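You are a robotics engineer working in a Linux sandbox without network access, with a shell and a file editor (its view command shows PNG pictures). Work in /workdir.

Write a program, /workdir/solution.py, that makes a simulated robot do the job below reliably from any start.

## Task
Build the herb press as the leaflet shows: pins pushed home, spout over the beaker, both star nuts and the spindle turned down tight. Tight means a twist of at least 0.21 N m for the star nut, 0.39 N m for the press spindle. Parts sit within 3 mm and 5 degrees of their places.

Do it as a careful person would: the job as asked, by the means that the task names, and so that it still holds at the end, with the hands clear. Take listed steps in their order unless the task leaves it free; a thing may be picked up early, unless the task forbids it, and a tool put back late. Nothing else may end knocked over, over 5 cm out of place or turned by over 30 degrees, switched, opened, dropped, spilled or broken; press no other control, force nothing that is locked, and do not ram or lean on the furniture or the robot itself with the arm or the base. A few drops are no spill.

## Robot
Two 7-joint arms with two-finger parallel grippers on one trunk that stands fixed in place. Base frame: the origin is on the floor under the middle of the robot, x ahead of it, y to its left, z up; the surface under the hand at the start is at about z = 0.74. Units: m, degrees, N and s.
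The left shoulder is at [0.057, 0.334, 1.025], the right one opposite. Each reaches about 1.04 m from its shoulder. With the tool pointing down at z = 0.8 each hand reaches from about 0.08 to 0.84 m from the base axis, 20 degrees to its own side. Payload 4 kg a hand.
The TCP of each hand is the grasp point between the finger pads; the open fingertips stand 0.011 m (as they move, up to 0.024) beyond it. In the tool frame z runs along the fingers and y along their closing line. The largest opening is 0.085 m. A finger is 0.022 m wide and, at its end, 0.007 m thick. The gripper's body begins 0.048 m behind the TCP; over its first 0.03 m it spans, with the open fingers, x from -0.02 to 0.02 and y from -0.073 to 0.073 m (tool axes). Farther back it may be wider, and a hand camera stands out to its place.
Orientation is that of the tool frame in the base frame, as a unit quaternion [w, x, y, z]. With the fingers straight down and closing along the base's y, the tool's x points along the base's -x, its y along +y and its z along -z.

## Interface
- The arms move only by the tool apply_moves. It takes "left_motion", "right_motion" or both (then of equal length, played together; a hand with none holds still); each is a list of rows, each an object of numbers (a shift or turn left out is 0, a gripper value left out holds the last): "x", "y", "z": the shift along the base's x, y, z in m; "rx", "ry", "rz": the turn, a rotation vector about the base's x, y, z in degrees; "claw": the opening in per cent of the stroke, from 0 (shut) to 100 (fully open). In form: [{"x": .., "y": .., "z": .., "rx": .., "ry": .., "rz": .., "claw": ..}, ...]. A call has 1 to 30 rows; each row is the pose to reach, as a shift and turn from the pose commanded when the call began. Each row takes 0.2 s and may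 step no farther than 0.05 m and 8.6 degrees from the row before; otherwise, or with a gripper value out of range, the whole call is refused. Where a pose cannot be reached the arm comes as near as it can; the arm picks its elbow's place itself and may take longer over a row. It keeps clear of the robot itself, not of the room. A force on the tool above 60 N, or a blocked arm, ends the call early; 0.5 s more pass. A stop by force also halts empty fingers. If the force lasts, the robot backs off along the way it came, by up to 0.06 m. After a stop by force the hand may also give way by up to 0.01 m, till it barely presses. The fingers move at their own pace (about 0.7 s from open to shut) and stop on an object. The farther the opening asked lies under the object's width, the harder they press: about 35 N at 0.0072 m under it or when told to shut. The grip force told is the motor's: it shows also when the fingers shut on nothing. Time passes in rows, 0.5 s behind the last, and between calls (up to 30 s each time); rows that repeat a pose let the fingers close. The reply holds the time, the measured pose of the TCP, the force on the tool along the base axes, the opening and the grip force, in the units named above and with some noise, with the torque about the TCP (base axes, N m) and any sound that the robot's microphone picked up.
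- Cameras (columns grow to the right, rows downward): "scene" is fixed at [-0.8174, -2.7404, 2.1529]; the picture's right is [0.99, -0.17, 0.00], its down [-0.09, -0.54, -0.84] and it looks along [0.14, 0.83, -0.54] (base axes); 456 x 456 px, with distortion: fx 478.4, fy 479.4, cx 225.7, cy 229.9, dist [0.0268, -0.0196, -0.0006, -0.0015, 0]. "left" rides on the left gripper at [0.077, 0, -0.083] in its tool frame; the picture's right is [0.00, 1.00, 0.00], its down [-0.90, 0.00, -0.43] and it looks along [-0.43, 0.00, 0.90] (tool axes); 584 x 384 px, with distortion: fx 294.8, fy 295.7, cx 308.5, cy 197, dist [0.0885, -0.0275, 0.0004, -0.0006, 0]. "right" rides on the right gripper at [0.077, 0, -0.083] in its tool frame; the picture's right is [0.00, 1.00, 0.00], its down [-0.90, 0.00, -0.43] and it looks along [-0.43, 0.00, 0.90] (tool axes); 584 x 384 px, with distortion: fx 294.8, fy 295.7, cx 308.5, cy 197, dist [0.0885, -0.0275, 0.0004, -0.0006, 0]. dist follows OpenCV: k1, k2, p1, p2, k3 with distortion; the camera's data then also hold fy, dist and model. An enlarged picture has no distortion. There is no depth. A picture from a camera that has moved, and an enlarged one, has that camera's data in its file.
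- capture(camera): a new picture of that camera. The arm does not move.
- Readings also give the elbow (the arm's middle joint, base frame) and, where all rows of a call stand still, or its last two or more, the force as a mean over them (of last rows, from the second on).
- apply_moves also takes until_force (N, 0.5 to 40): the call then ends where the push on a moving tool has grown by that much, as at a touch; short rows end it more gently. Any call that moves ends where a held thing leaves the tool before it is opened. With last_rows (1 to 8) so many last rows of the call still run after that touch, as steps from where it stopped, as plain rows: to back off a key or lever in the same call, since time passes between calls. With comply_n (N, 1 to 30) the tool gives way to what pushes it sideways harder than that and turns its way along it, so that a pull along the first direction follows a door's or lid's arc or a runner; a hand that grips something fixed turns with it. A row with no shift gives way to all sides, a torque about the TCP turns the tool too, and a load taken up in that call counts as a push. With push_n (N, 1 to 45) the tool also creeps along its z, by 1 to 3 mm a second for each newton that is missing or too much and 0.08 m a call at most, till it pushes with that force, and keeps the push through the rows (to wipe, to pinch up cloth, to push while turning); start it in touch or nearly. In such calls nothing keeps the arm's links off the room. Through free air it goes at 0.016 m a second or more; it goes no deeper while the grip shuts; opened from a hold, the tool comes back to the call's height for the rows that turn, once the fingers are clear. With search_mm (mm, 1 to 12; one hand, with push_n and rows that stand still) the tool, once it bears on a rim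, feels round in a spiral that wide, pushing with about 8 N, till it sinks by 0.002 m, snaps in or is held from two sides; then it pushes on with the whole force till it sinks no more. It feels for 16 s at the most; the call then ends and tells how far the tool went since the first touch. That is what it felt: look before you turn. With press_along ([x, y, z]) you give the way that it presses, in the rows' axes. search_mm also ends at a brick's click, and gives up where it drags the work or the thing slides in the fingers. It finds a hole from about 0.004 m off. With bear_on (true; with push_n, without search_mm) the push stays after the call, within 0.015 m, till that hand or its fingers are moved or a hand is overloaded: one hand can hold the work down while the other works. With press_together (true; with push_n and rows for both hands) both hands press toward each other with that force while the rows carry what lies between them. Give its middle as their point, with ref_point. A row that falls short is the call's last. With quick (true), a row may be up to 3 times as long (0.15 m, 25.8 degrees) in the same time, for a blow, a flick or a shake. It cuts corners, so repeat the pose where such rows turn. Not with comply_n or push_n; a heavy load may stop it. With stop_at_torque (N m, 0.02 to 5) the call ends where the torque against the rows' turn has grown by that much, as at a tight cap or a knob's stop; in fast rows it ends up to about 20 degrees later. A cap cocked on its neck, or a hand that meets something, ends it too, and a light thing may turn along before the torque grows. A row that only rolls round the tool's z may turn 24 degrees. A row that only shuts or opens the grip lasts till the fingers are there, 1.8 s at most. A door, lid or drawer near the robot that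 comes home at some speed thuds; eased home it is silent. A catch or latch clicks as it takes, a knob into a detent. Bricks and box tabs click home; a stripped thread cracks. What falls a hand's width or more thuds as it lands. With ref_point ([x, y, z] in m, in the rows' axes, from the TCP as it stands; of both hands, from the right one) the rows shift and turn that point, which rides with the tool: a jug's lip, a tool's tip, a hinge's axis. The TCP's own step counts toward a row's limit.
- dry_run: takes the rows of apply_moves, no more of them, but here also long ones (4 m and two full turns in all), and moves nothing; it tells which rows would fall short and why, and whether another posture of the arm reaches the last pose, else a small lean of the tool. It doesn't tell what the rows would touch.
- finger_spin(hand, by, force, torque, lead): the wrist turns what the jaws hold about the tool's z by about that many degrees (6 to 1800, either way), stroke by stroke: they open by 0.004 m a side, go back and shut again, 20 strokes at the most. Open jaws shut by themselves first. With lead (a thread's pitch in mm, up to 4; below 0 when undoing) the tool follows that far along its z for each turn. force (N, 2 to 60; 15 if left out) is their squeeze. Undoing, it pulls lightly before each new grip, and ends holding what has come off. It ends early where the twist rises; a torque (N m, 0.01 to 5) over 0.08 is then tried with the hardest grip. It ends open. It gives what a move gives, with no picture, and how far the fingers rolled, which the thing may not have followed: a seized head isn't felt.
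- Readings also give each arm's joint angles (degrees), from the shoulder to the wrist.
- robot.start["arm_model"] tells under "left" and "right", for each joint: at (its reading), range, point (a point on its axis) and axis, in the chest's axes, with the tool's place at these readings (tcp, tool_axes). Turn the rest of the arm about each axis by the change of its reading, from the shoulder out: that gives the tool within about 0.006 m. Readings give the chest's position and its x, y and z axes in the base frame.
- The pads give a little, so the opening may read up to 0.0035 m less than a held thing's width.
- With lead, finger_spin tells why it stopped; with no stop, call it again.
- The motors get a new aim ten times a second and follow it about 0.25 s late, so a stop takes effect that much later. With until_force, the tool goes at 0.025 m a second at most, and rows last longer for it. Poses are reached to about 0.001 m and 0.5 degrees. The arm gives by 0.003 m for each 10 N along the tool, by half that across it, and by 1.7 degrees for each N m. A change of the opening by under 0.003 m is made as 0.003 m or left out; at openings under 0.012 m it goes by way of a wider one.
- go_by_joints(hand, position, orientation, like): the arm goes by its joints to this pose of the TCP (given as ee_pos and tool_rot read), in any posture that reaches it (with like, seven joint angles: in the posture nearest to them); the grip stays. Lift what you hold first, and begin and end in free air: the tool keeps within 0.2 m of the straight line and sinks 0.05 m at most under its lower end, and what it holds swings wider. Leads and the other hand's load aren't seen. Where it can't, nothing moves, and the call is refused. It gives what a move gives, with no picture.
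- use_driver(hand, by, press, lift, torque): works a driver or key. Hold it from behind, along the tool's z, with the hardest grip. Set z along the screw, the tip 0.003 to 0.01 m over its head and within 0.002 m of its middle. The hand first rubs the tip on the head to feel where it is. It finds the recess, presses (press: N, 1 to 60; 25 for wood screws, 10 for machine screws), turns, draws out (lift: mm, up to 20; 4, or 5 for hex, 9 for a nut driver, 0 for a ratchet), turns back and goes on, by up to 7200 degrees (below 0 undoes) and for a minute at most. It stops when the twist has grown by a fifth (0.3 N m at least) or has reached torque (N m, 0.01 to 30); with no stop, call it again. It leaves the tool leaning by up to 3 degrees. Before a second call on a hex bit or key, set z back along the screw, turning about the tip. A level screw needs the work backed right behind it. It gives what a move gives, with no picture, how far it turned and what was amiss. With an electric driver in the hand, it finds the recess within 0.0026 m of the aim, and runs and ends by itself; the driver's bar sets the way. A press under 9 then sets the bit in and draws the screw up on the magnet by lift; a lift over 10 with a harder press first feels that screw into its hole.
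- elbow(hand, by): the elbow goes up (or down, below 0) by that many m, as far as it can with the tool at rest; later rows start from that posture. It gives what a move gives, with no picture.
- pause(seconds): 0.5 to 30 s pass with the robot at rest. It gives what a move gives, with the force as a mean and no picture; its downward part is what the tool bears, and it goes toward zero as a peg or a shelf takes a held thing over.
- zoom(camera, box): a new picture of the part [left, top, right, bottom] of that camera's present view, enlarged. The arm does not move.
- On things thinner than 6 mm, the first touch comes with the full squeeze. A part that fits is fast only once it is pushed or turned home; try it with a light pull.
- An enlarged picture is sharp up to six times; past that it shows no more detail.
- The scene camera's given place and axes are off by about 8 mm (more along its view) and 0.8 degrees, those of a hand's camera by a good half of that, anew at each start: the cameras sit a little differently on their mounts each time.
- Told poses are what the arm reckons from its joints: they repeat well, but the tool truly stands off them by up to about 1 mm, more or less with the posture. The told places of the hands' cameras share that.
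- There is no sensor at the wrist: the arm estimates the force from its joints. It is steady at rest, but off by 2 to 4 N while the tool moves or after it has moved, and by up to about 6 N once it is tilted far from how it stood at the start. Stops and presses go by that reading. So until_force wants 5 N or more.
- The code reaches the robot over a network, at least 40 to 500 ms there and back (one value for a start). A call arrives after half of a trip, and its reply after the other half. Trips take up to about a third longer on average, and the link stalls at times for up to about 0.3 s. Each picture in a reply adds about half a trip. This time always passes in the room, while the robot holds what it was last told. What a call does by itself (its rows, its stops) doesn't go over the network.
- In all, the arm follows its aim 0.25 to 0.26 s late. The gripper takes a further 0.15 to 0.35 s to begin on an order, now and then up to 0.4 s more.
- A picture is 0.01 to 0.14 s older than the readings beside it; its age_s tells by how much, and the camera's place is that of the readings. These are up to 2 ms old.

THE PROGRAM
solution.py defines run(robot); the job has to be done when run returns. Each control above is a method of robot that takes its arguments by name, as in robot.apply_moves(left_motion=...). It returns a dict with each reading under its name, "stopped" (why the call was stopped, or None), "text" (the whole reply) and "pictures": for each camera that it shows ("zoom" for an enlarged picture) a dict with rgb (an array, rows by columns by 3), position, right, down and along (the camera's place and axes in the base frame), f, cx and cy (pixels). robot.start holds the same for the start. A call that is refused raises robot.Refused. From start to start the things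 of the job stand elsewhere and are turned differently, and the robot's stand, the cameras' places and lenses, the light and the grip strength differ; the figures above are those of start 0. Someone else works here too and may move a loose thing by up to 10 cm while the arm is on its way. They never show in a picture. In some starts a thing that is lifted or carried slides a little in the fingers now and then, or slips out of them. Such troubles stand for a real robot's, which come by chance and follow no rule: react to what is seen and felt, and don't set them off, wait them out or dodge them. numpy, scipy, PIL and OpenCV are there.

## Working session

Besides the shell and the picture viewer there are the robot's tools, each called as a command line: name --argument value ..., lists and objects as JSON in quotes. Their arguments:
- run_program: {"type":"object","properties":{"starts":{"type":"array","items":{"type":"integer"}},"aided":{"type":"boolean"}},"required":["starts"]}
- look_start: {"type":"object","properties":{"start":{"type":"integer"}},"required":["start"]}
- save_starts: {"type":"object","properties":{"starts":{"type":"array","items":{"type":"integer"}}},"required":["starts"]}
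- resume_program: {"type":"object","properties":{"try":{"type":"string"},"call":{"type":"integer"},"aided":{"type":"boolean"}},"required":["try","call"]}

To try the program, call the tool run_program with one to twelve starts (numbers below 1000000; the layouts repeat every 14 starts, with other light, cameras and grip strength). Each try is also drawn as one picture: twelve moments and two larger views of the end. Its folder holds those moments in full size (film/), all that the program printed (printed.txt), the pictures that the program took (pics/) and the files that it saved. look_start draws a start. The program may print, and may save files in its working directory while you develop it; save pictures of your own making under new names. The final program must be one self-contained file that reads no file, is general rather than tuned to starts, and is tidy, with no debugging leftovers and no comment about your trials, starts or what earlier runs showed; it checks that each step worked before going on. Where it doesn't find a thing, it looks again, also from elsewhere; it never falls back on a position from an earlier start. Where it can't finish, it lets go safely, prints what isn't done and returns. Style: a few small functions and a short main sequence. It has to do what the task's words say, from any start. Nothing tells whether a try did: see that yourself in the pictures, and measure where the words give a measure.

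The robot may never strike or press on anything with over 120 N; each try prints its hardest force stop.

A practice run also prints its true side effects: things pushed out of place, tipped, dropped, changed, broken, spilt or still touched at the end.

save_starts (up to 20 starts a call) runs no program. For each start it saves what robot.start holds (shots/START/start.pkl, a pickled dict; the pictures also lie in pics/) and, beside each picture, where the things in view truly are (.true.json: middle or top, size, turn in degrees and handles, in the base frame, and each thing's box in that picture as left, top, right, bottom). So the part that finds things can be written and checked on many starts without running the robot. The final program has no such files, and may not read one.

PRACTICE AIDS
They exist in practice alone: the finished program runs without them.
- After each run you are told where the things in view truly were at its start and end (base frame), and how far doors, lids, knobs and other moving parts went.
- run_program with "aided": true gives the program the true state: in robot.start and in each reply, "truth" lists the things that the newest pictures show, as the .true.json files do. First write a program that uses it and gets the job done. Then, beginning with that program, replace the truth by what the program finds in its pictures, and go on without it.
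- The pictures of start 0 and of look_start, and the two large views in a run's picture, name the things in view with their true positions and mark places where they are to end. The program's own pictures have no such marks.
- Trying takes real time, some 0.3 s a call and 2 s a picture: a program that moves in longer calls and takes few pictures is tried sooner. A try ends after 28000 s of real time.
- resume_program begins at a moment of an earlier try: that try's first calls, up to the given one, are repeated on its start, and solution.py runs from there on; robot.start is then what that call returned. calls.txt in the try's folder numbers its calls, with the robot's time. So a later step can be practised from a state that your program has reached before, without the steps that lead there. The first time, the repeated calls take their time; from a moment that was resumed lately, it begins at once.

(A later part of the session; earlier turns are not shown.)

```bash
cd /workdir && cat src/e_arm.py
```

```text
UPPER_ARM, FOREARM, HAND = 0.421, 0.3144, 0.3095


class Failed(Exception):
    """Something did not work; the message says what."""


def between(start, goal, step, turn=8):
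    """States on the straight way to the goal, no more than a step and a turn apart."""
    way = goal - start
    count = max(1, np.linalg.norm(way[:3]) / step, (np.linalg.norm(way[3:5]) + abs(way[5])) / turn)
    return list(np.linspace(start, goal, int(np.ceil(count)) + 1)[1:])


class Arm:
    """An arm with its hand and camera. Its state is the pose commanded, its pose the one measured."""

    def __init__(self, robot, name, side):
        self.robot, self.name, self.side = robot, name, side
        self.shoulder, self.middle = np.array([0.06, 0.33 * side, 1.025]), 0.0
        self.camera = camera = robot.start["pictures"][name]
        self.load = self.grasp = self.held = self.origin = None
        self.note(robot.start)
        self.state = tool_state(self.pose, side * (180 - self.joints[4] - self.joints[6]))
        lens = np.c_[camera["right"], camera["down"], camera["along"]]
        self.mount = inverse(self.pose) @ frame(camera["position"], turn_of(lens))

    def note(self, reply):
        w, x, y, z = reply[self.name + "_tool_rot"]
        self.pose = frame(reply[self.name + "_ee_pos"], Rotation.from_quat([x, y, z, w]).as_rotvec(degrees=True))
        self.opening, self.joints = reply[self.name + "_gripper_width"] * 1000, reply[self.name + "_joint angles"]
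        self.force, self.moment = np.array(reply[self.name + "_force"]), np.array(reply[self.name + "_moment"])
        self.hand = Thing("hand", self.pose, gripper(round(self.opening)))
        if self.load:
            self.load.pose = self.pose @ inverse(self.grasp)

    def posture(self, poses):
        """For tool poses: the seven joint angles with the elbow up and a little out, and the place of the elbow."""
        reach = poses[..., :3, 3] - HAND * poses[..., :3, 2] - self.shoulder
        length, outward = np.linalg.norm(reach, axis=-1, keepdims=True), unit(np.cross(UP, reach))
        along = np.clip((length ** 2 + UPPER_ARM ** 2 - FOREARM ** 2) / (2 * length), -UPPER_ARM, UPPER_ARM)
        swing = np.radians(np.interp(length, (0.3, 0.5), (45, 25)))
        aside = np.cos(swing) * np.cross(unit(reach), outward) + np.sin(swing) * self.side * outward
        elbow = along * unit(reach) + np.sqrt(UPPER_ARM ** 2 - along ** 2) * aside
        links = unit(np.array([0 * reach + UP, elbow, reach - elbow, poses[..., :3, 2]]))
        hinges = np.array([0 * reach + [0, 1, 0], *unit(np.cross(links[:-1], links[1:])), -poses[..., :3, 1]])
        joints = np.zeros((7, *reach.shape[:-1]))
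        joints[::2] = self.side * np.arctan2(dot(np.cross(hinges[:-1], hinges[1:]), links), dot(hinges[:-1], hinges[1:]))
        joints[1::2] = np.arccos(np.clip(dot(links[:-1], links[1:]), -1, 1))
        joints[0] *= -1
        return np.degrees(joints), self.shoulder + elbow

    def strain(self, poses, slack=0):
        """How hard tool poses are for the arm; infinite where they are out of reach."""
        (_, _, _, fold, twist, bend, roll), elbow = self.posture(poses)
        across = self.side * (self.middle - poses[..., 1, 3] + 0.15 * poses[..., 1, 2])
        excess = np.array([(fold - 110) / 31, (70 - fold) / 47, (np.abs(twist) - 60) / 55, (40 - bend) / 22, (bend - 90) / 18,
                           (np.abs(roll) - 110) / 55, (across - 0.05) / 0.1, (np.abs(elbow[..., 1]) - 0.54) / 0.06])
        return np.where(excess.max(axis=0) < 1 + slack, 2 * (np.maximum(excess, 0) ** 2).sum(axis=0), np.inf)

    def state_for(self, pose):
        """The state of a pose, with the yaw that the wrist rolls to."""
        joints = self.posture(pose)[0]
        return tool_state(pose, bearing_of(pose[:3, 3] - self.shoulder) + self.side * (170 - joints[4] - joints[6]))

    def rows(self, states, **more):
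        start = tool_pose(self.state)
        changes = [np.r_[s[:3] - self.state[:3], turn_of(tool_pose(s) @ inverse(start))] for s in states]
        return {self.name + "_motion": [dict(zip(("x", "y", "z", "rx", "ry", "rz"), c.tolist()), **more) for c in changes]}

    def go(self, *goals, step=0.04, turn=8, opening=None, **options):
        """Move straight through these states. Returns why the move was stopped, if it was."""
        states = [s for a, b in zip((self.state, *goals), goals) for s in between(a, b, step, turn)]
        claw = {} if opening is None else {"claw": float(np.clip(opening / 0.852, 0, 100))}
        for first in range(0, len(states), 20):
            batch = states[first:first + 20]
            reply = self.robot.apply_moves(**self.rows(batch, **claw), **options)
            self.note(reply)
            self.state = tool_state(self.pose, (self.state[5] + batch[-1][5]) / 2)
            if self.load and self.opening < self.held - 2.5:
                kind, self.load = self.load.kind, None
                raise Failed(f"the {kind} has slipped out of the fingers")
            if "out of reach" in reply["text"]:
                raise Failed(f"the {self.name} arm does not reach")
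            if reply["stopped"]:
                return reply["stopped"]
            if "push_n" not in options:
                self.state = batch[-1] + (self.state - batch[-1]) / 4
        return None

    def travel(self, *goals, **options):
        """Move through free air."""
        stopped = self.go(*goals, **options)
        if stopped and "left the tool" in stopped and not self.load:
            stopped = self.go(goals[-1], **options)
        if stopped:
            raise Failed(f"the {self.name} arm was stopped: {stopped}")

    def feel(self, pose, step=0.002, force=7):
        """Move slowly to a pose near by. Returns whether something was touched on the way."""
        return bool(self.go(tool_state(pose, self.state[5]), step=step, turn=4, until_force=force))

    def press(self, way, force, **options):
        self.go(*[self.state] * 8, push_n=force, press_along=way.tolist(), **options)

    def grip(self, opening):
        self.go(*[self.state] * 4, opening=opening)

    def hold(self, part):
        self.load, self.origin, self.grasp, self.held = part, part.pose, inverse(part.pose) @ self.pose, self.opening

    def settle_elbow(self, most=360):
        """Bring the arm back to its posture with the tool where it is, unless a joint would have to go too far."""
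        joints = self.posture(self.pose)[0]
        x, y, z, w = Rotation.from_matrix(tool_pose(self.state)[:3, :3]).as_quat().tolist()
        if 16 < np.abs(joints - self.joints).max() < most:
            with suppress(self.robot.Refused):
                self.note(self.robot.go_by_joints(hand=self.name, position=self.state[:3].tolist(),
                                                  orientation=[w, x, y, z], like=joints.tolist()))
                self.state = self.state_for(self.pose)

    def cruise(self, goal, opening=None):
        """Move through open air in stages, between which the elbow is kept in its place."""
        for state in between(self.state, goal, 0.3, 55):
            self.travel(state, step=0.03, opening=opening)
            self.settle_elbow(60)

    def look(self, point=None, span=None, screens=()):
        """A picture that spans so many metres round the point, or the whole view."""
        self.note(self.robot.pause(seconds=0.5))
        size = np.array(self.camera["rgb"].shape[1::-1])
        low, high = np.zeros(2), size
        if point is not None:
            x, y, depth = apply(inverse(self.pose @ self.mount), point)
            scale = self.camera["f"] / max(depth, 0.02)
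            half = size / 2 * np.clip(span * scale / size[1], 1 / 6, 1)
            middle = np.clip([self.camera["cx"] + x * scale, self.camera["cy"] + y * scale], half, size - half)
            low, high = middle - half, middle + half
        reply = self.robot.zoom(camera=self.name, box=[round(v) for v in (*low, *high)])
        return Picture(reply["pictures"]["zoom"], self, [self.hand, *screens])

    def facing(self, point, distance, roll, lean, bearing=None, aside=15):
        """The state from which the camera sees the point that many degrees off the tool's axis."""
        own = bearing_of(point - self.shoulder)
        bearing = np.radians(own if bearing is None else bearing)
        state = np.r_[0, 0, 0, lean * np.sin(bearing), -lean * np.cos(bearing), own + self.side * roll]
        sight = self.mount[:3, 3] + distance * frame(turn=(0, -aside, 0))[:3, 2]
        return np.r_[point - apply(tool_pose(state), sight), state[3:]]
```

```bash
cd /workdir && cat src/g_plan.py
```

```text
Plan = namedtuple("Plan", "cost arm part grip grasp target")
BACK_OFF, LIFT, HOVER, PICK_GAP, RELEASE_GAP = 70, 45, 12, 20, 11
PULLS = ((0, 0), (0.06, 0), (0.12, 0), (0.2, 0), (0, 0.08), (0.06, 0.15), (-0.08, 0))


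@lru_cache(None)
def hand_skin(opening):
    """Points on the fingers, and on the rest of the hand."""
    solids = gripper(round(min(opening, 85)))
    return np.vstack([s.skin(0.004) for s in solids[:4]]), np.vstack([s.skin(0.009) for s in solids[4:]])


def room(pose, opening, things, load=np.zeros((0, 3))):
    """How far a hand at this pose, with its load, stays from the things; its body wants 3 mm more."""
    fingers, body = (apply(pose, points) for points in hand_skin(opening))
    tips = np.vstack([fingers, apply(pose, load)])
    if min(tips[:, 2].min(), body[:, 2].min() - 0.003) < TABLE + 0.0012:
        return -1
    low, high = np.minimum(tips.min(axis=0), body.min(axis=0)) - 0.02, np.maximum(tips.max(axis=0), body.max(axis=0)) + 0.02
    near = [t for t in things if np.linalg.norm(t.centre - np.clip(t.centre, low, high)) < t.radius]
    return min([0.017] + [min(t.distance(tips), t.distance(body) - 0.003) for t in near])


@lru_cache(None)
def grasps(kind, skews):
    """The ways to hold a part: each grip with the tool's pose on the part, and a cost for holding it less deep."""
    ways = [(grip, yawed(bearing) @ posed(grip.point, (skew, lean, 0)) @ yawed(flip) @ DOWN
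             @ along_z(grip.depth - less - fingertip(grip.width)), grip.cost + 0.2 * less + abs(skew))
            for grip in GRIPS[kind] for bearing, flip, less, skew in product(grip.bearings, (0, 180), (0, 2, 4), skews)
            for lean in sorted({s * lean for s in SIDES for lean in grip.leans}) if less < grip.depth]
    grips, poses, costs = zip(*ways)
    return grips, np.array(poses), np.array(costs)


def effort(arm, poses, grasp_poses, raised):
    """The cost of each grasp on a part at each pose, if the hand must also get away from there, with and without it."""
    at = poses[:, None] @ grasp_poses
    tilt, costs = 180 - tilt_of(at), np.full(at.shape[:2], np.inf)
    i, j = np.nonzero(tilt < 67)
    strains = [arm.strain(p) for p in (at[i, j], raised[i] @ grasp_poses[j], at[i, j] @ along_z(-BACK_OFF))]
    costs[i, j] = np.max(strains, axis=0) + (tilt[i, j] / 20) ** 2
    return costs


def choose(arms, part, targets, entry, things, skews=(0,)):
    """The easiest way to take the part and bring it to one of the target poses, or None."""
    grips, poses, costs = grasps(part.kind, skews)
    targets, others, known = np.reshape(targets, (-1, 4, 4)), [t for t in things if t is not part], {}

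    def crowding(pose, grasp, width, gap, lifted):
        key = (np.round(pose @ grasp, 3) + 0.0).tobytes(), width, gap
        if key not in known:
            around = [*others, Thing(part.kind, pose)]
            checks = [(pose @ grasp @ along_z(-back), width + gap, around) for back in (0, 20, 45)]
            least = np.inf
            for check in checks + [(pose @ grasp, width, others), (lifted @ grasp, width, others)]:
                least = min(least, room(*check)) if least > 0.001 else 0
            known[key] = 3 * max(0, 1 - least / 0.008) if least > 0.001 else np.inf
        return known[key]

    def feasible():
        """Plans without a collision at either end, the cheapest first."""
        waiting = []
        for index in np.argsort(totals, axis=None)[:np.isfinite(totals).sum()]:
            a, t, g = np.unravel_index(index, totals.shape)
            while waiting and waiting[0].cost <= totals[a, t, g]:
                yield waiting.pop(0)
            total = totals[a, t, g] + crowding(part.pose, poses[g], grips[g].width, PICK_GAP, lifted)
            if total < np.inf:
                total += crowding(targets[t], poses[g], grips[g].width, RELEASE_GAP, entries[t])
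            if total < np.inf:
                insort(waiting, Plan(total, arms[a], part, grips[g], poses[g], targets[t]), key=lambda plan: plan.cost)
        yield from waiting

    def has_route(plan):
        ends = [plan.arm.state_for(pose @ plan.grasp) for pose in (lifted, plan.target @ along_z(entry))]
        load = apply(inverse(part.pose @ plan.grasp), part.skin())
        return route(plan.arm, *ends, plan.grip.width, others, load) is not None

    lifted, entries = along_z(LIFT) @ part.pose, targets @ along_z(entry)
    totals = np.array([costs + effort(arm, part.pose[None], poses, lifted[None]) + effort(arm, targets, poses, entries)
                       for arm in arms])
    return next(filter(has_route, islice(feasible(), 25)), None)


def route(arm, start, goal, opening, things, load=np.zeros((0, 3)), lowest=0):
    """Three states by which the hand, with its load, gets to the goal clear of the things and within reach."""
    known = {}

    def gap(state):
        return room(tool_pose(state), opening, things, load)

    def free(a, b, margin):
        key = a.tobytes(), b.tobytes()
        if key not in known:
            states = between(a, b, 0.015)
            known[key] = (np.isfinite(arm.strain(np.array([tool_pose(s) for s in states]), 0.12)).all()
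                          and all(gap(s) > margin for s in states[::4] + states))
        return known[key]

    def via(state, height, pull):
        return np.r_[state[0] - pull[0], state[1] + arm.side * pull[1], max(state[2], height), state[3:]]

    leaving, arriving = (min(gap(state) - 0.0025, 0.015) for state in (start, goal))
    heights = np.arange(max(lowest, min(start[2], goal[2])), 1.15, 0.03)
    ways = [np.array([start, via(start, height, out), via(goal, height, back), goal])
            for height, out, back in product(heights, PULLS, PULLS)]
    ways.sort(key=lambda way: np.linalg.norm(np.diff(way[:, :3], axis=0), axis=1).sum())
    return next((way[1:] for way in ways
                 if free(*way[2:], arriving) and free(*way[:2], leaving) and free(*way[1:3], 0.015)), None)


def free_spots(part, things, base):
    """Poses beside the base at which the part, lying as it does, has room all round."""
    skin, others = part.skin(0.012), [thing for thing in things if thing is not part]
    to_origin = frame(part.centre * [-1, -1, 0])
    moves = [yawed(yaw, base.place * [1, 1, 0] + [x, y, 0]) @ to_origin
             for x, y, yaw in product(np.arange(-0.19, 0.1, 0.05), np.arange(-0.48, 0.5, 0.06), range(0, 360, 30))]
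    return np.array([move @ part.pose for move in moves if all(t.distance(apply(move, skin), 0.03) > 0.025 for t in others)])


def choose_detour(arm, part, targets, entry, scene, later):
    """A plan that lays the part down where it can be taken well when things stand as they will later, or None."""
    _, poses, costs = grasps(part.kind, (0,))
    spots, others = free_spots(part, scene.things + later, scene.base), [thing for thing in later if thing is not part]
    totals = (effort(arm, spots, poses, along_z(LIFT) @ spots) + costs
              + effort(arm, targets, poses, targets @ along_z(entry)).min(axis=0)).min(axis=1)
    good = (spot for spot in spots[np.argsort(totals)[:30]] if choose([arm], Thing(part.kind, spot), targets, entry, others))
    return choose([arm], part, list(islice(good, 8)), 0, scene.things, (0, 12, -12))


def cheapest(plans):
    return min(filter(None, plans), key=lambda plan: plan.cost, default=None)
```

```bash
cd /workdir && cat src/h_job.py src/i_turn.py
```

```text
class Job:
    """The two arms at work: one takes and fits a part while the other watches the press from the side."""

    def __init__(self, robot):
        self.arms, self.scene = [Arm(robot, "left", 1), Arm(robot, "right", -1)], Scene()

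    def other(self, arm):
        return self.arms[arm is self.arms[0]]

    def bring(self, arm, goal, opening=None):
        """Take the hand, with what it holds, to a state by a free way."""
        things = [*self.scene.without(arm.load), self.other(arm).hand]
        load = apply(inverse(arm.pose), arm.load.skin()) if arm.load else np.zeros((0, 3))
        way = route(arm, arm.state, goal, round(max(arm.opening, opening or 0)), things, load, 0 if arm.load else 0.92)
        if way is None:
            raise Failed(f"there is no free way for the {arm.name} hand")
        arm.travel(way[0], step=0.012)
        arm.cruise(way[1], opening)
        arm.travel(way[2], step=0.012)

    def park(self, arm):
        """Bring the hand to the side of the press, out of the other's way and with the press in view."""
        point = self.scene.base.place + 0.11 * UP
        goal = arm.facing(point, 0.47, 290 - arm.side * bearing_of(point - arm.shoulder), 25, -70 * arm.side, 35)
        if np.abs(goal - arm.state)[:3].max() > 0.015:
            self.bring(arm, goal, 85)
            arm.settle_elbow()

    def survey(self, shift=0.0):
        """Go over the table with both cameras and find the base. Returns the pictures."""
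        pictures = []
        for arm in sorted(self.arms, key=lambda arm: arm.side * arm.state[1], reverse=True):
            home = np.array([0.45, 0.42 * arm.side, 1.1, 0, 0, 180 * arm.side])
            if len(self.scene.things) > 1:
                self.bring(arm, home, 85)
            else:
                arm.travel(np.r_[arm.state[:2], 1.1, arm.state[3:]])
                arm.cruise(home, 85)
            arm.settle_elbow()
        for arm in self.arms:
            for x, y in ((0.47, 0.1), (0.68, 0.1), (0.68, 0.42), (0.47, 0.4)):
                arm.cruise(np.array([x - shift, arm.side * (y + shift), 1.1, 0, -25, 180 * arm.side]))
                pictures.append(arm.look(screens=[self.other(arm).hand]))
        self.scene.base.pose = next(self.scene.candidates("base", Levels(pictures, 0.005)))
        self.scene.fit_press(pictures, [], reach=0.01)
        for arm in self.arms:
            arm.middle = self.scene.base.place[1]
        return pictures

    def calibrate(self, pictures):
        """Learn how the cameras sit on the hands, from views of the base with the hands turned this way and that."""
        point = self.scene.base.place + [-0.03, 0, 0.02]
        for arm in self.arms:
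            home, views = arm.state, []
            for roll, lean in ((70, 25), (180, 35), (180, 15), (280, 25)):
                arm.cruise(arm.facing(point, 0.36, roll, lean))
                views.append(arm.look(point, 0.28, [self.other(arm).hand]))
            arm.cruise(home)
            views += [picture for picture in pictures if picture.arm is arm]
            for reach in (0.012, 0.004, 0.002):
                share = self.scene.fit_press(views, [Play(views, (5, 5, 5, 0.7, 0.7, 0.7))], reach=reach)[self.scene.base]
            if share < SEEN:
                raise Failed("the base is not seen")
            arm.mount = inverse(views[0].tool) @ views[0].pose

    def begin(self, shift):
        pictures = self.survey(shift)
        self.calibrate(pictures)
        self.scene.search(pictures)

    def confirm(self, arm, part):
        """Look at a loose part and bring its pose up to date."""
        picture = arm.look(part.centre, min(np.ptp(part.skin(), axis=0).max() + 0.06, 0.2), [self.other(arm).hand])
        if self.scene.locate(part, [picture]) < SEEN:
            self.scene.things.remove(part)
            raise Failed(f"the {part.kind} is not where it was")

    def observe(self, arm, part, spread, axes=None):
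        """Look at the part and the press with both cameras; the part may be off by the spread."""
        point, watcher = part.place + 0.01 * UP, self.other(arm)
        own, side = arm.look(point, 0.17, [watcher.hand]), watcher.look(point, 0.2, [arm.hand])
        plays = [Play([part], spread, axes), Play([side], (1, 1, 1, 0.15, 0.15, 0.15)),
                 Play([own, part] if arm.load else [own], (0.6, 0.6, 0.6, 0.12, 0.12, 0.12), arm.pose)]
        shares = self.scene.fit_press([own, side], plays, [part] * (part not in self.scene.seats), 0.004)
        if min(shares[part], max(shares[thing] for thing in self.scene.seats)) < SEEN - 0.1:
            raise Failed(f"the {part.kind} or the press is not where it should be")
        error = own.tool @ arm.mount @ inverse(own.pose)
        for thing in shares:
            thing.pose = error @ thing.pose
        if arm.load:
            arm.grasp = inverse(part.pose) @ arm.pose

    def take(self, plan, lift=LIFT / 1000 * UP):
        arm, part, grip = plan.arm, plan.part, plan.grip
        self.park(self.other(arm))
        self.bring(arm, arm.state_for(part.pose @ plan.grasp @ along_z(-BACK_OFF)), grip.width + PICK_GAP)
        for back in (30, 0):
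            self.confirm(arm, part)
            if arm.feel(part.pose @ plan.grasp @ along_z(-back), 0.004, 10):
                raise Failed(f"the hand met something on its way to the {part.kind}")
        arm.grip(grip.squeeze)
        if not -3.5 < arm.opening - grip.width < 4.5:
            raise Failed(f"the fingers missed the {part.kind}")
        self.confirm(arm, part)
        arm.hold(part)
        if arm.feel(frame(lift) @ arm.pose, 0.005, 15):
            raise Failed(f"the {part.kind} does not come free")

    def let_go(self, arm):
        arm.load = None
        arm.grip(arm.opening + RELEASE_GAP)
        arm.feel(arm.pose @ along_z(-20), 0.005, 12)
        arm.travel(tool_state(arm.pose @ along_z(20 - BACK_OFF), arm.state[5]), step=0.01)

    def lay_down(self, arm, target):
        self.bring(arm, arm.state_for(along_z(25) @ target @ arm.grasp))
        arm.feel(along_z(-4) @ target @ arm.grasp)
        self.let_go(arm)

    def align(self, arm, step, spin):
        """Bring the load in front of its seat, by sight. Returns the seat."""
        for height in (step.entry + HOVER, step.entry, step.entry, step.entry):
            self.observe(arm, arm.load, (3, 0.3, 3, 0.5, 5, 0.5), arm.pose)
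            target = self.scene.seat(step) @ spin
            miss = inverse(target) @ arm.load.pose
            arm.travel(tool_state(target @ along_z(step.entry) @ arm.grasp, arm.state[5]), step=0.004, turn=3)
            if height == step.entry and np.hypot(*miss[:2, 3]) < 0.0012 and tilt_of(miss) < 1.2:
                break
        return target

    def insert(self, arm, step, target):
        """Feel the load into its seat. Returns whether it got there."""
        def height():
            return apply(inverse(target), arm.load.place)[2] * 1000

        arm.feel(target @ along_z(-4) @ arm.grasp)
        if height() > (35 if step.kind == "pin" else 3):
            arm.press(-target[:3, 2], 8, search_mm=3)
        before = 36
        while step.kind == "pin" and height() < before - 1:
            before = height()
            arm.press(-target[:3, 2], 16)
        return abs(height()) < 3

    def relocate(self, part, step, later):
        """Lay a part down anew, so that it can be taken for its step when things stand as they will later."""
        plan = cheapest(choose_detour(arm, part, *self.scene.task(step), self.scene, later) for arm in self.arms)
        if plan:
            self.take(plan)
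            self.lay_down(plan.arm, plan.target)
            self.confirm(plan.arm, part)

    def prepare(self):
        """Go through the steps in thought, and move now what could not be taken once the press has risen."""
        later = list(self.scene.things)
        for step in STEPS:
            parts = [part for part in self.scene.of_kind(step.kind) if part in later]
            plan = cheapest(choose(self.arms, part, *self.scene.task(step), later) for part in parts)
            if parts and not plan:
                self.relocate(parts[0], step, later)
            if parts:
                later[later.index(plan.part if plan else parts[0])] = Thing(step.kind, self.scene.seat(step))

    def plan(self, step):
        """The best way to bring a part for this step to its seat; a part that lies badly is laid down anew first."""
        parts = [part for part in self.scene.of_kind(step.kind) if part not in self.scene.seats]
        if not parts:
            raise Failed(f"no loose {step.kind} is seen")
        for last_try in (False, True):
            if plan := cheapest(choose(self.arms, part, *self.scene.task(step), self.scene.things) for part in parts):
                return plan
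            if not last_try:
                self.relocate(parts[0], step, self.scene.things)
        raise Failed(f"no hand can take the {step.kind} as it lies")

    def mount(self, step):
        """Take the part for a step, put it into its seat and see that it sits there."""
        plan = self.plan(step)
        arm, part, spin = plan.arm, plan.part, inverse(self.scene.seat(step)) @ plan.target
        off = apply(inverse(plan.target), part.place)
        if np.hypot(*off[:2]) < 0.012 and -0.02 < off[2] < step.entry / 1000:
            self.take(plan, plan.target[:3, 2] * (step.entry / 1000 - off[2]))
        else:
            self.take(plan)
        self.bring(arm, arm.state_for(plan.target @ along_z(step.entry + HOVER) @ arm.grasp))
        for _ in range(4):
            target = self.align(arm, step, spin)
            if self.insert(arm, step, target):
                break
            arm.feel(target @ along_z(step.entry) @ arm.grasp, 0.004, 15)
        else:
            raise Failed(f"the {step.kind} does not go into its seat")
        self.let_go(arm)
        self.observe(arm, part, (2, 2, 2, 2, 2, 5))
        miss = inverse(self.scene.seat(step)) @ part.pose
        if np.linalg.norm(miss[:3, 3]) > 0.0028 or tilt_of(miss) > 4:
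            raise Failed(f"the {step.kind} does not sit in its seat")
        self.scene.seats[part] = inverse(self.scene.base.pose) @ part.pose
        self.scene.built.append(part)

    def clear(self):
        """After trouble: put back what a hand holds, open the fingers and draw the hands back."""
        for arm in self.arms:
            if arm.load:
                self.lay_down(arm, arm.origin)
            elif arm.pose[2, 3] < 1.02:
                self.let_go(arm)


class Turning:
    """A hand that turns a nut or the spindle down, stroke by stroke, leaning no more than its reach asks."""

    def __init__(self, arm, part, lean):
        self.arm, self.part, self.lean, self.drive = arm, part, lean, DRIVES[part.kind]
        self.heading = bearing_of(part.place - arm.shoulder)
        self.end = self.heading + (150 if self.drive.lift else 180) * arm.side - self.drive.stroke / 2

    def pose(self, yaw, lift=0):
        """The tool's pose at this yaw; where the fingers grip the part, their lean goes round with it."""
        drive, heading = self.drive, self.heading if self.drive.lift else yaw - 180
        return (yawed(heading, self.part.place + (drive.height + lift) / 1000 * UP) @ frame(turn=(0, -self.lean, 0))
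                @ yawed(yaw - heading) @ DOWN @ along_z(drive.depth - fingertip(drive.squeeze or 29)))

    def states(self, first, last, step=8, lift=0):
        yaws = np.linspace(first, last, int(abs(last - first) / step) + 2)
        return [tool_state(self.pose(yaw, lift), yaw) for yaw in yaws]

    def cost(self):
        poses = [self.pose(self.end + turn, lift) for turn in range(0, self.drive.stroke, 15) for lift in (0, 40)]
        return self.arm.strain(np.array(poses)).max() + (self.lean / 12) ** 2

    def start(self):
        latest = self.end + self.drive.stroke + 5
        return latest - (latest - yaw_of(self.part.pose) - self.drive.phase) % self.drive.period

    def wring(self):
        """Turn on in small steps. Returns whether the twist grows as at a tight thread."""
        arm, opening, twists = self.arm, self.arm.opening, [0, 0]
        for _ in range(14):
            yaw = arm.state[5] - 1.2
            arm.go(*[tool_state(self.pose(yaw), yaw)] * 3)
            twists.append(arm.moment[2])
            if np.mean(twists[-3:]) > self.drive.twist or (arm.opening > opening + 1.5 and not self.drive.lift):
                return True
        return False

    def stroke(self, floor):
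        """One stroke, slow near the floor of the thread. Returns whether the part is tight."""
        arm, part, drive, tight = self.arm, self.part, self.drive, False
        if not drive.lift:
            arm.grip(drive.squeeze)
        while not tight and (yaw := arm.state[5]) > self.end + 2:
            step = 2 if part.place[2] < floor + 0.002 else 7
            states = self.states(yaw, max(yaw - 18 * step, self.end), step)[1:]
            if arm.go(*states, turn=8.5, stop_at_torque=drive.stop) or arm.moment[2] > drive.stop:
                tight = self.wring()
            part.pose = frame(-drive.pitch / 1000 * UP * (yaw - arm.state[5]) / 360) @ part.pose
        part.pose = yawed(arm.state[5] + drive.slack - drive.phase, np.r_[part.place[:2], max(part.place[2], floor)])
        return tight

    def free(self):
        """Take the fingers off the part."""
        yaw = self.arm.state[5] + (self.drive.slack or 3)
        self.arm.travel(*self.states(self.arm.state[5], yaw)[1:])
        self.arm.grip(self.drive.opening)
        self.arm.travel(tool_state(self.pose(yaw, self.drive.lift), yaw), step=0.012)

    def engage(self):
        """Roll back for a new stroke and set the fingers on the part."""
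        self.arm.travel(*self.states(self.arm.state[5], self.start(), 7, self.drive.lift)[1:])
        if self.arm.feel(self.pose(self.start()), 0.005, 10):
            raise Failed(f"the fingers do not get round the {self.part.kind}")


def tighten(job, step):
    scene, part = job.scene, job.scene.built[-1]
    turning = min((Turning(arm, part, lean) for arm in job.arms for lean in (0, 6, 12, 18, 25)), key=Turning.cost)
    arm, drive = turning.arm, turning.drive
    job.park(job.other(arm))
    job.bring(arm, tool_state(turning.pose(turning.start(), 40), turning.start()), drive.opening)
    job.observe(arm, part, (1, 1, 1, 1, 1, 5))
    floor = scene.seat(step)[2, 3] - step.thread / 1000
    for _ in range(int((step.thread / drive.pitch + 3) * 360 / (drive.stroke - drive.slack))):
        turning.engage()
        tight = turning.stroke(floor)
        turning.free()
        scene.seats[part] = inverse(scene.base.pose) @ part.pose
        if tight:
            break
    arm.travel(tool_state(turning.pose(arm.state[5], 40), arm.state[5]), step=0.01)
    job.observe(arm, part, (1, 1, 4, 1, 1, 5))
    scene.seats[part] = inverse(scene.base.pose) @ part.pose
    if not tight or part.place[2] > floor + 0.002:
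        raise Failed(f"the {part.kind} is not turned down tight")


def persist(job, action, step):
    """Try an action; after trouble, clear the hands, look over the table again and try once more."""
    for attempt in range(1, 6):
        try:
            return action(job, step)
        except Failed as trouble:
            print(f"Trouble: {trouble}.")
        job.clear()
        job.scene.search(job.survey(0.02 * (attempt % 3)))
    raise Failed(f"the {step.kind} is not fitted")


def run(robot):
    job = Job(robot)
    job.begin(0)
    for step in STEPS:
        persist(job, Job.mount, step)
        if step.thread:
            persist(job, tighten, step)
    for arm in job.arms:
        job.park(arm)
```

```bash
cd /workdir && cat src/d_vision.py src/f_find.py
```

```text
class Picture:
    """An undistorted picture with its camera's pose and the hands that screen its view."""

    def __init__(self, data, arm, screens):
        self.rgb, self.f, self.centre = data["rgb"], data["f"], np.array([data["cx"], data["cy"]])
        self.arm, self.tool, self.pose, self.screens = arm, arm.pose, arm.pose @ arm.mount, screens
        lab = cv2.cvtColor(self.rgb.astype(np.float32) / 255, cv2.COLOR_RGB2Lab) * np.float32([1, 1.5, 1.5])
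        self.lab = cv2.GaussianBlur(lab, (0, 0), 0.8)

    @property
    def eye(self):
        return self.pose[:3, 3]

    def project(self, points):
        p = apply(inverse(self.pose), points)
        return self.centre + self.f * p[..., :2] / np.maximum(p[..., 2:], 1e-3)

    def scale(self, point):
        """Pixels per metre at that point."""
        return self.f / max(apply(inverse(self.pose), point)[2], 0.02)

    def shows(self, pixels, margin=3):
        return np.all((pixels >= margin) & (pixels < np.array(self.rgb.shape[1::-1]) - margin), axis=-1)

    def open_view(self):
        """A mask at a quarter of its size: 1 where no hand is in the way."""
        rows, columns = np.mgrid[:self.rgb.shape[0]:4, :self.rgb.shape[1]:4]
        rays = np.c_[(np.c_[columns.ravel(), rows.ravel()] - self.centre) / self.f, np.ones(rows.size)]
        hidden = np.any([hand.hides(self.eye, apply(self.pose, rays)) for hand in self.screens], axis=0)
        return cv2.erode(np.float32(~hidden.reshape(rows.shape)), np.ones((3, 3)))


def sample(image, pixels, border=cv2.BORDER_REPLICATE):
    return cv2.remap(image, pixels.astype(np.float32), None, cv2.INTER_LINEAR, borderMode=border)


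class Outline:
    """The edge points of a thing that a picture should show, and the edges found near them."""

    def __init__(self, thing, picture, others=()):
        self.thing, self.picture, self.scale = thing, picture, picture.scale(thing.place)
        step = max(4 / self.scale, 0.001)
        points, ways = thing.edges(picture.eye, step, [*others, *picture.screens])
        pixels = picture.project(apply(thing.pose, points))
        along = picture.project(apply(thing.pose, points + ways * step)) - pixels
        keep = picture.shows(pixels) & (np.linalg.norm(along, axis=1) > 1.2)
        self.points, self.along = points[keep], unit(along[keep])
        self.normals = self.along[:, ::-1] * [1, -1]

    def pixels(self):
        return self.picture.project(apply(self.thing.pose, self.points))

    def match(self, reach):
        """Take for each point the nearest strong edge within about that distance."""
        self.range = max(reach * self.scale, 1.5)
        offsets = np.arange(-np.ceil(2 * self.range) - 1, np.ceil(2 * self.range) + 1.1, 0.5)
        across = self.pixels()[:, None] + offsets[:, None] * self.normals[:, None]
        colours = np.mean([sample(self.picture.lab, across + k * self.along[:, None]) for k in (-1.5, 0, 1.5)], axis=0)
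        slope = np.linalg.norm(colours[:, 2:] - colours[:, :-2], axis=2)
        before, here, after, offsets = slope[:, :-2], slope[:, 1:-1], slope[:, 2:], offsets[2:-2]
        worth = np.sqrt(here) * (here >= before) * (here > after) * np.exp(-0.5 * (offsets / self.range) ** 2)
        best = np.arange(len(worth)), worth.argmax(axis=1)
        shift = offsets[best[1]] + (before - after)[best] / np.minimum(4 * (before + after - 2 * here)[best], -1e-6)
        self.weight = np.clip((here[best] - 0.6) / 2, 0, 1) * (worth[best] > 0)
        self.found = self.pixels() + (shift * (self.weight > 0))[:, None] * self.normals

    def misses(self):
        return ((self.found - self.pixels()) * self.normals).sum(axis=1)

    def hits(self):
        return self.weight * np.exp(-(self.misses() / (1.4 * self.range)) ** 2)

    def equations(self, plays):
        """The normal equations for the misses over the six motions of each play."""
        places = apply(self.thing.pose, self.points)
        local = apply(inverse(self.picture.pose), places)
        pull = np.c_[self.normals, -(self.normals * local[:, :2]).sum(axis=1) / local[:, 2]]
        pull = (pull * self.picture.f / local[:, 2:]) @ self.picture.pose[:3, :3].T
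        change = np.hstack([p.lever(self.thing, places, pull) - p.lever(self.picture, places, pull) for p in plays])
        weighted = change.T * self.weight / (1 + (self.misses() / self.range) ** 2) ** 2 / self.range ** 2
        return weighted @ change, weighted @ self.misses()


class Play:
    """How far some things or pictures may shift (mm) and turn (degrees) as one, in these axes or each in its own."""

    def __init__(self, members, spread, axes=None):
        self.spread = np.array(spread) / [1000, 1000, 1000, 1, 1, 1]
        self.axes = {member: member.pose if axes is None else axes for member in members}

    def lever(self, member, places, pull):
        if member not in self.axes:
            return np.zeros((len(places), 6))
        axes = self.axes[member]
        return np.c_[pull @ axes[:3, :3], np.radians(np.cross(places - axes[:3, 3], pull) @ axes[:3, :3])] * self.spread

    def move(self, amounts):
        for member, axes in self.axes.items():
            member.pose = axes @ frame(*np.split(amounts * self.spread, 2)) @ inverse(axes) @ member.pose


def descend(things, pictures, plays, others, reaches):
    """Use the plays to bring the things onto edges within their reaches. Returns their outlines."""
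    starts = {member: member.pose for play in plays for member in play.axes}
    moved = np.zeros(6 * len(plays))
    for shares in ((1, 0.7, 0.5), (0.3, 0.15, 0)):
        outlines = [Outline(t, p, [o for o in (*things, *others) if o is not t]) for t in things for p in pictures]
        outlines = [outline for outline in outlines if len(outline.points)]
        for share in np.repeat(shares, 2):
            normal, aim = np.eye(len(moved)), -moved
            for outline in outlines:
                outline.match(share * reaches[things.index(outline.thing)])
                matrix, vector = outline.equations(plays)
                normal, aim = normal + matrix, aim + vector
            moved = moved + np.linalg.solve(normal, aim)
            restore(starts)
            for play, amounts in zip(plays, moved.reshape(-1, 6)):
                play.move(amounts)
    return outlines


def restore(poses):
    for member, pose in poses.items():
        member.pose = pose


def fit(things, pictures, plays, others, *tries):
    """Keep the best of several descents. Returns for each thing the share of its outline that is seen."""
    starts, results = {member: member.pose for play in plays for member in play.axes}, []
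    for reaches in tries:
        restore(starts)
        outlines = descend(things, pictures, plays, others, reaches)
        hits = [np.hstack([[]] + [o.hits() for o in outlines if o.thing is thing]) for thing in things]
        shares = [each.sum() / max(len(each), 20) for each in hits]
        results.append((np.sqrt([len(each) for each in hits]) @ shares, shares, {m: m.pose for m in starts}))
    _, shares, poses = max(results, key=lambda result: result[0])
    restore(poses)
    return shares


SEEN, SURE, NARROW = 0.42, 0.7, 0.0015


class Levels:
    """The edges of several pictures, laid on levels over a stretch of the table and sorted by their direction."""

    def __init__(self, pictures, cell, middle=(0.62, 0), half=(0.36, 0.64)):
        self.pictures, self.cell, self.maps = pictures, cell, {}
        axes = [np.arange(m - h, m + h, cell) for m, h in zip(middle, half)]
        self.grid = np.stack(np.meshgrid(*axes, indexing="ij"), axis=-1)
        self.views = [picture.open_view() for picture in pictures]

    def level(self, height):
        if height not in self.maps:
            points = np.dstack([self.grid, np.full(self.grid.shape[:2], TABLE + height)])
            total, seen = 0, 0.5
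            for picture, view in zip(self.pictures, self.views):
                pixels = picture.project(points)
                image = cv2.GaussianBlur(sample(picture.lab, pixels), (0, 0), 0.7)
                dx, dy = np.gradient(image, axis=(0, 1))
                cosine, sine, energy = ((a * b).sum(axis=2) for a, b in ((dx + dy, dx - dy), (dx, 2 * dy), (dx, dx)))
                energy += (dy * dy).sum(axis=2)
                shown = sample(view, pixels / 4, cv2.BORDER_CONSTANT)
                scale = shown / (energy + cv2.blur(energy, (7, 7)) + 2)
                total, seen = total + np.array([cosine, sine]) * scale, seen + shown
            doubled = np.arange(8) * np.pi / 4
            along = -np.tensordot(np.c_[np.cos(doubled), np.sin(doubled)].astype(np.float32), total / seen, 1)
            self.maps[height] = np.uint8(np.clip(along, 0, 1) * 255)
        return self.maps[height]

    def likely_poses(self, kind, lie, count=6):
        """The poses at which a thing that lies this way fits the edges best, each after its score."""
        points, ways = Thing(kind, lie).edges(50 * UP, 0.002)
        points, ways = apply(lie, points), ways @ lie[:3, :3].T
        usable = np.flatnonzero((np.hypot(*ways.T[:2]) > 0.3) & (points[:, 2] < 0.1))
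        chosen = usable[np.linspace(0, len(usable) - 1, 120).astype(int)]
        points, ways = points[chosen], ways[chosen]
        maps = [self.level(round(z / 0.004) * 0.004) for z in points[:, 2]]
        best, yaws = np.zeros(self.grid.shape[:2], np.uint16), np.zeros(self.grid.shape[:2])
        for yaw in np.arange(0, 360, np.degrees(1.5 * self.cell / np.hypot(*points.T[:2]).max())):
            shifts = np.rint(apply(yawed(yaw), points)[:, :2] / self.cell).astype(int)
            sorts = np.rint((bearing_of(ways) + yaw) / 22.5).astype(int) % 8
            score = np.zeros_like(best)
            for level, sort, shift in zip(maps, sorts, shifts):
                score += np.roll(level[sort], -shift, (0, 1))
            yaws[score > best] = yaw
            best = np.maximum(best, score)
        peaks = np.argwhere(best == ndimage.maximum_filter(best, 9))
        peaks = sorted(map(tuple, peaks), key=best.__getitem__, reverse=True)[:count]
        return [(best[peak], yawed(yaws[peak], (*self.grid[peak], TABLE)) @ lie) for peak in peaks]


class Scene:
    """The things on the table. Those that make up the press have their seats on the base."""

    def __init__(self):
        self.base = Thing("base", np.eye(4))
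        self.things, self.seats, self.built = [self.base], {self.base: np.eye(4)}, []

    def of_kind(self, kind):
        return [thing for thing in self.things if thing.kind == kind]

    def without(self, *things):
        return [thing for thing in self.things if thing not in things]

    def candidates(self, kind, levels):
        """Poses at which such a thing may be, the likeliest first."""
        holder, slots = SLOTS.get(kind, (None, ()))
        yield from (thing.pose @ slot for thing in self.of_kind(holder) for slot in slots)
        scored = [each for lie in LIES.get(kind, [np.eye(4)]) for each in levels.likely_poses(kind, lie)]
        yield from (pose for _, pose in sorted(scored, key=lambda each: each[0], reverse=True))

    def locate(self, thing, pictures, reach=0.004, spins=(0,)):
        """Slide a loose thing onto its edges, from the best of these turns. Returns the share that is seen of it."""
        results, start, others = [], thing.pose, self.without(thing)
        for spin in spins:
            thing.pose = start @ yawed(spin)
            plays = [Play([thing], (0, 0, 0, 0, 0, 4 * (thing.kind not in TURNED))),
                     Play([thing], (3, 3, 0, 0, 0, 4 * (45 < tilt_of(start) < 135)), frame(thing.place))]
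            results.append((*fit([thing], pictures, plays, others, [NARROW], [reach]), thing.pose))
        share, thing.pose = max(results, key=lambda result: result[0])
        return share

    def overlaps(self, thing):
        holder = SLOTS.get(thing.kind, [None])[0]
        points = np.vstack([thing.skin(), apply(thing.pose, thing.body[0].pose[:3, 3])])
        return any(other.distance(points) < -0.003 for other in self.things if other.kind != holder)

    def find(self, kind, levels):
        """The best match for one more thing of this kind, or None."""
        most, best = SEEN, None
        for pose in self.candidates(kind, levels):
            thing = Thing(kind, pose)
            if not self.overlaps(thing):
                share = self.locate(thing, levels.pictures, 1.6 * levels.cell, SPINS.get(kind, [0]))
                if share > most:
                    most, best = share, thing
            if most > SURE:
                break
        return best

    def search(self, pictures):
        """Keep the loose things that are still in their places, and find the others."""
        around = Levels(pictures, 0.002, self.base.place + [0.04, 0, 0])
        behind = Levels(pictures, 0.005, self.base.place + [0.38, 0, 0], (0.28, 0.5))
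        self.things = [thing for thing in self.things if thing in self.seats or self.locate(thing, pictures) > SURE]
        for kind in SHAPES:
            for _ in range(NEEDED[kind] - len(self.of_kind(kind))):
                self.things += filter(None, [self.find(kind, behind if kind == "leaflet" else around)])

    def fit_press(self, pictures, plays, loose=(), reach=0.003):
        """Fit the press, and any loose things with it. Returns for each the share of its outline that is seen."""
        level = yawed(yaw_of(self.base.pose), (*self.base.place[:2], TABLE))
        for thing, seat in self.seats.items():
            thing.pose = level @ seat
        things = [*self.seats, *loose]
        plays = [Play([thing], (0.5, 0.5, 0.3, 0.5, 0.5, 0.5)) for thing in self.built] + plays
        plays.append(Play(self.seats, (5, 5, 0, 0, 0, 2), self.base.pose))
        tries = [[first] * len(self.seats) + [reach] * len(loose) for first in (NARROW, reach)]
        return dict(zip(things, fit(things, pictures, plays, self.without(*things), *tries)))

    def seat(self, step):
        """The seat for a step, over the parts that carry it as they now stand."""
        seat = step.seat.copy()
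        hosts = [inverse(self.base.pose) @ self.built[index].pose for index in step.hosts if index < len(self.built)]
        tops = [apply(host, (0, 0, seat[2, 3] - host[2, 3]))[:2] for host in hosts]
        if tops:
            seat[:2, 3] = np.mean(tops, axis=0)
        if len(tops) == 2:
            seat = seat @ yawed(bearing_of(tops[0] - tops[1]) - 90)
        return self.base.pose @ seat

    def task(self, step):
        """The poses that the part of a step may take in its seat, and the height over them to which it is carried."""
        return np.array([self.seat(step) @ yawed(spin) for spin in step.spins]), step.entry + HOVER
```

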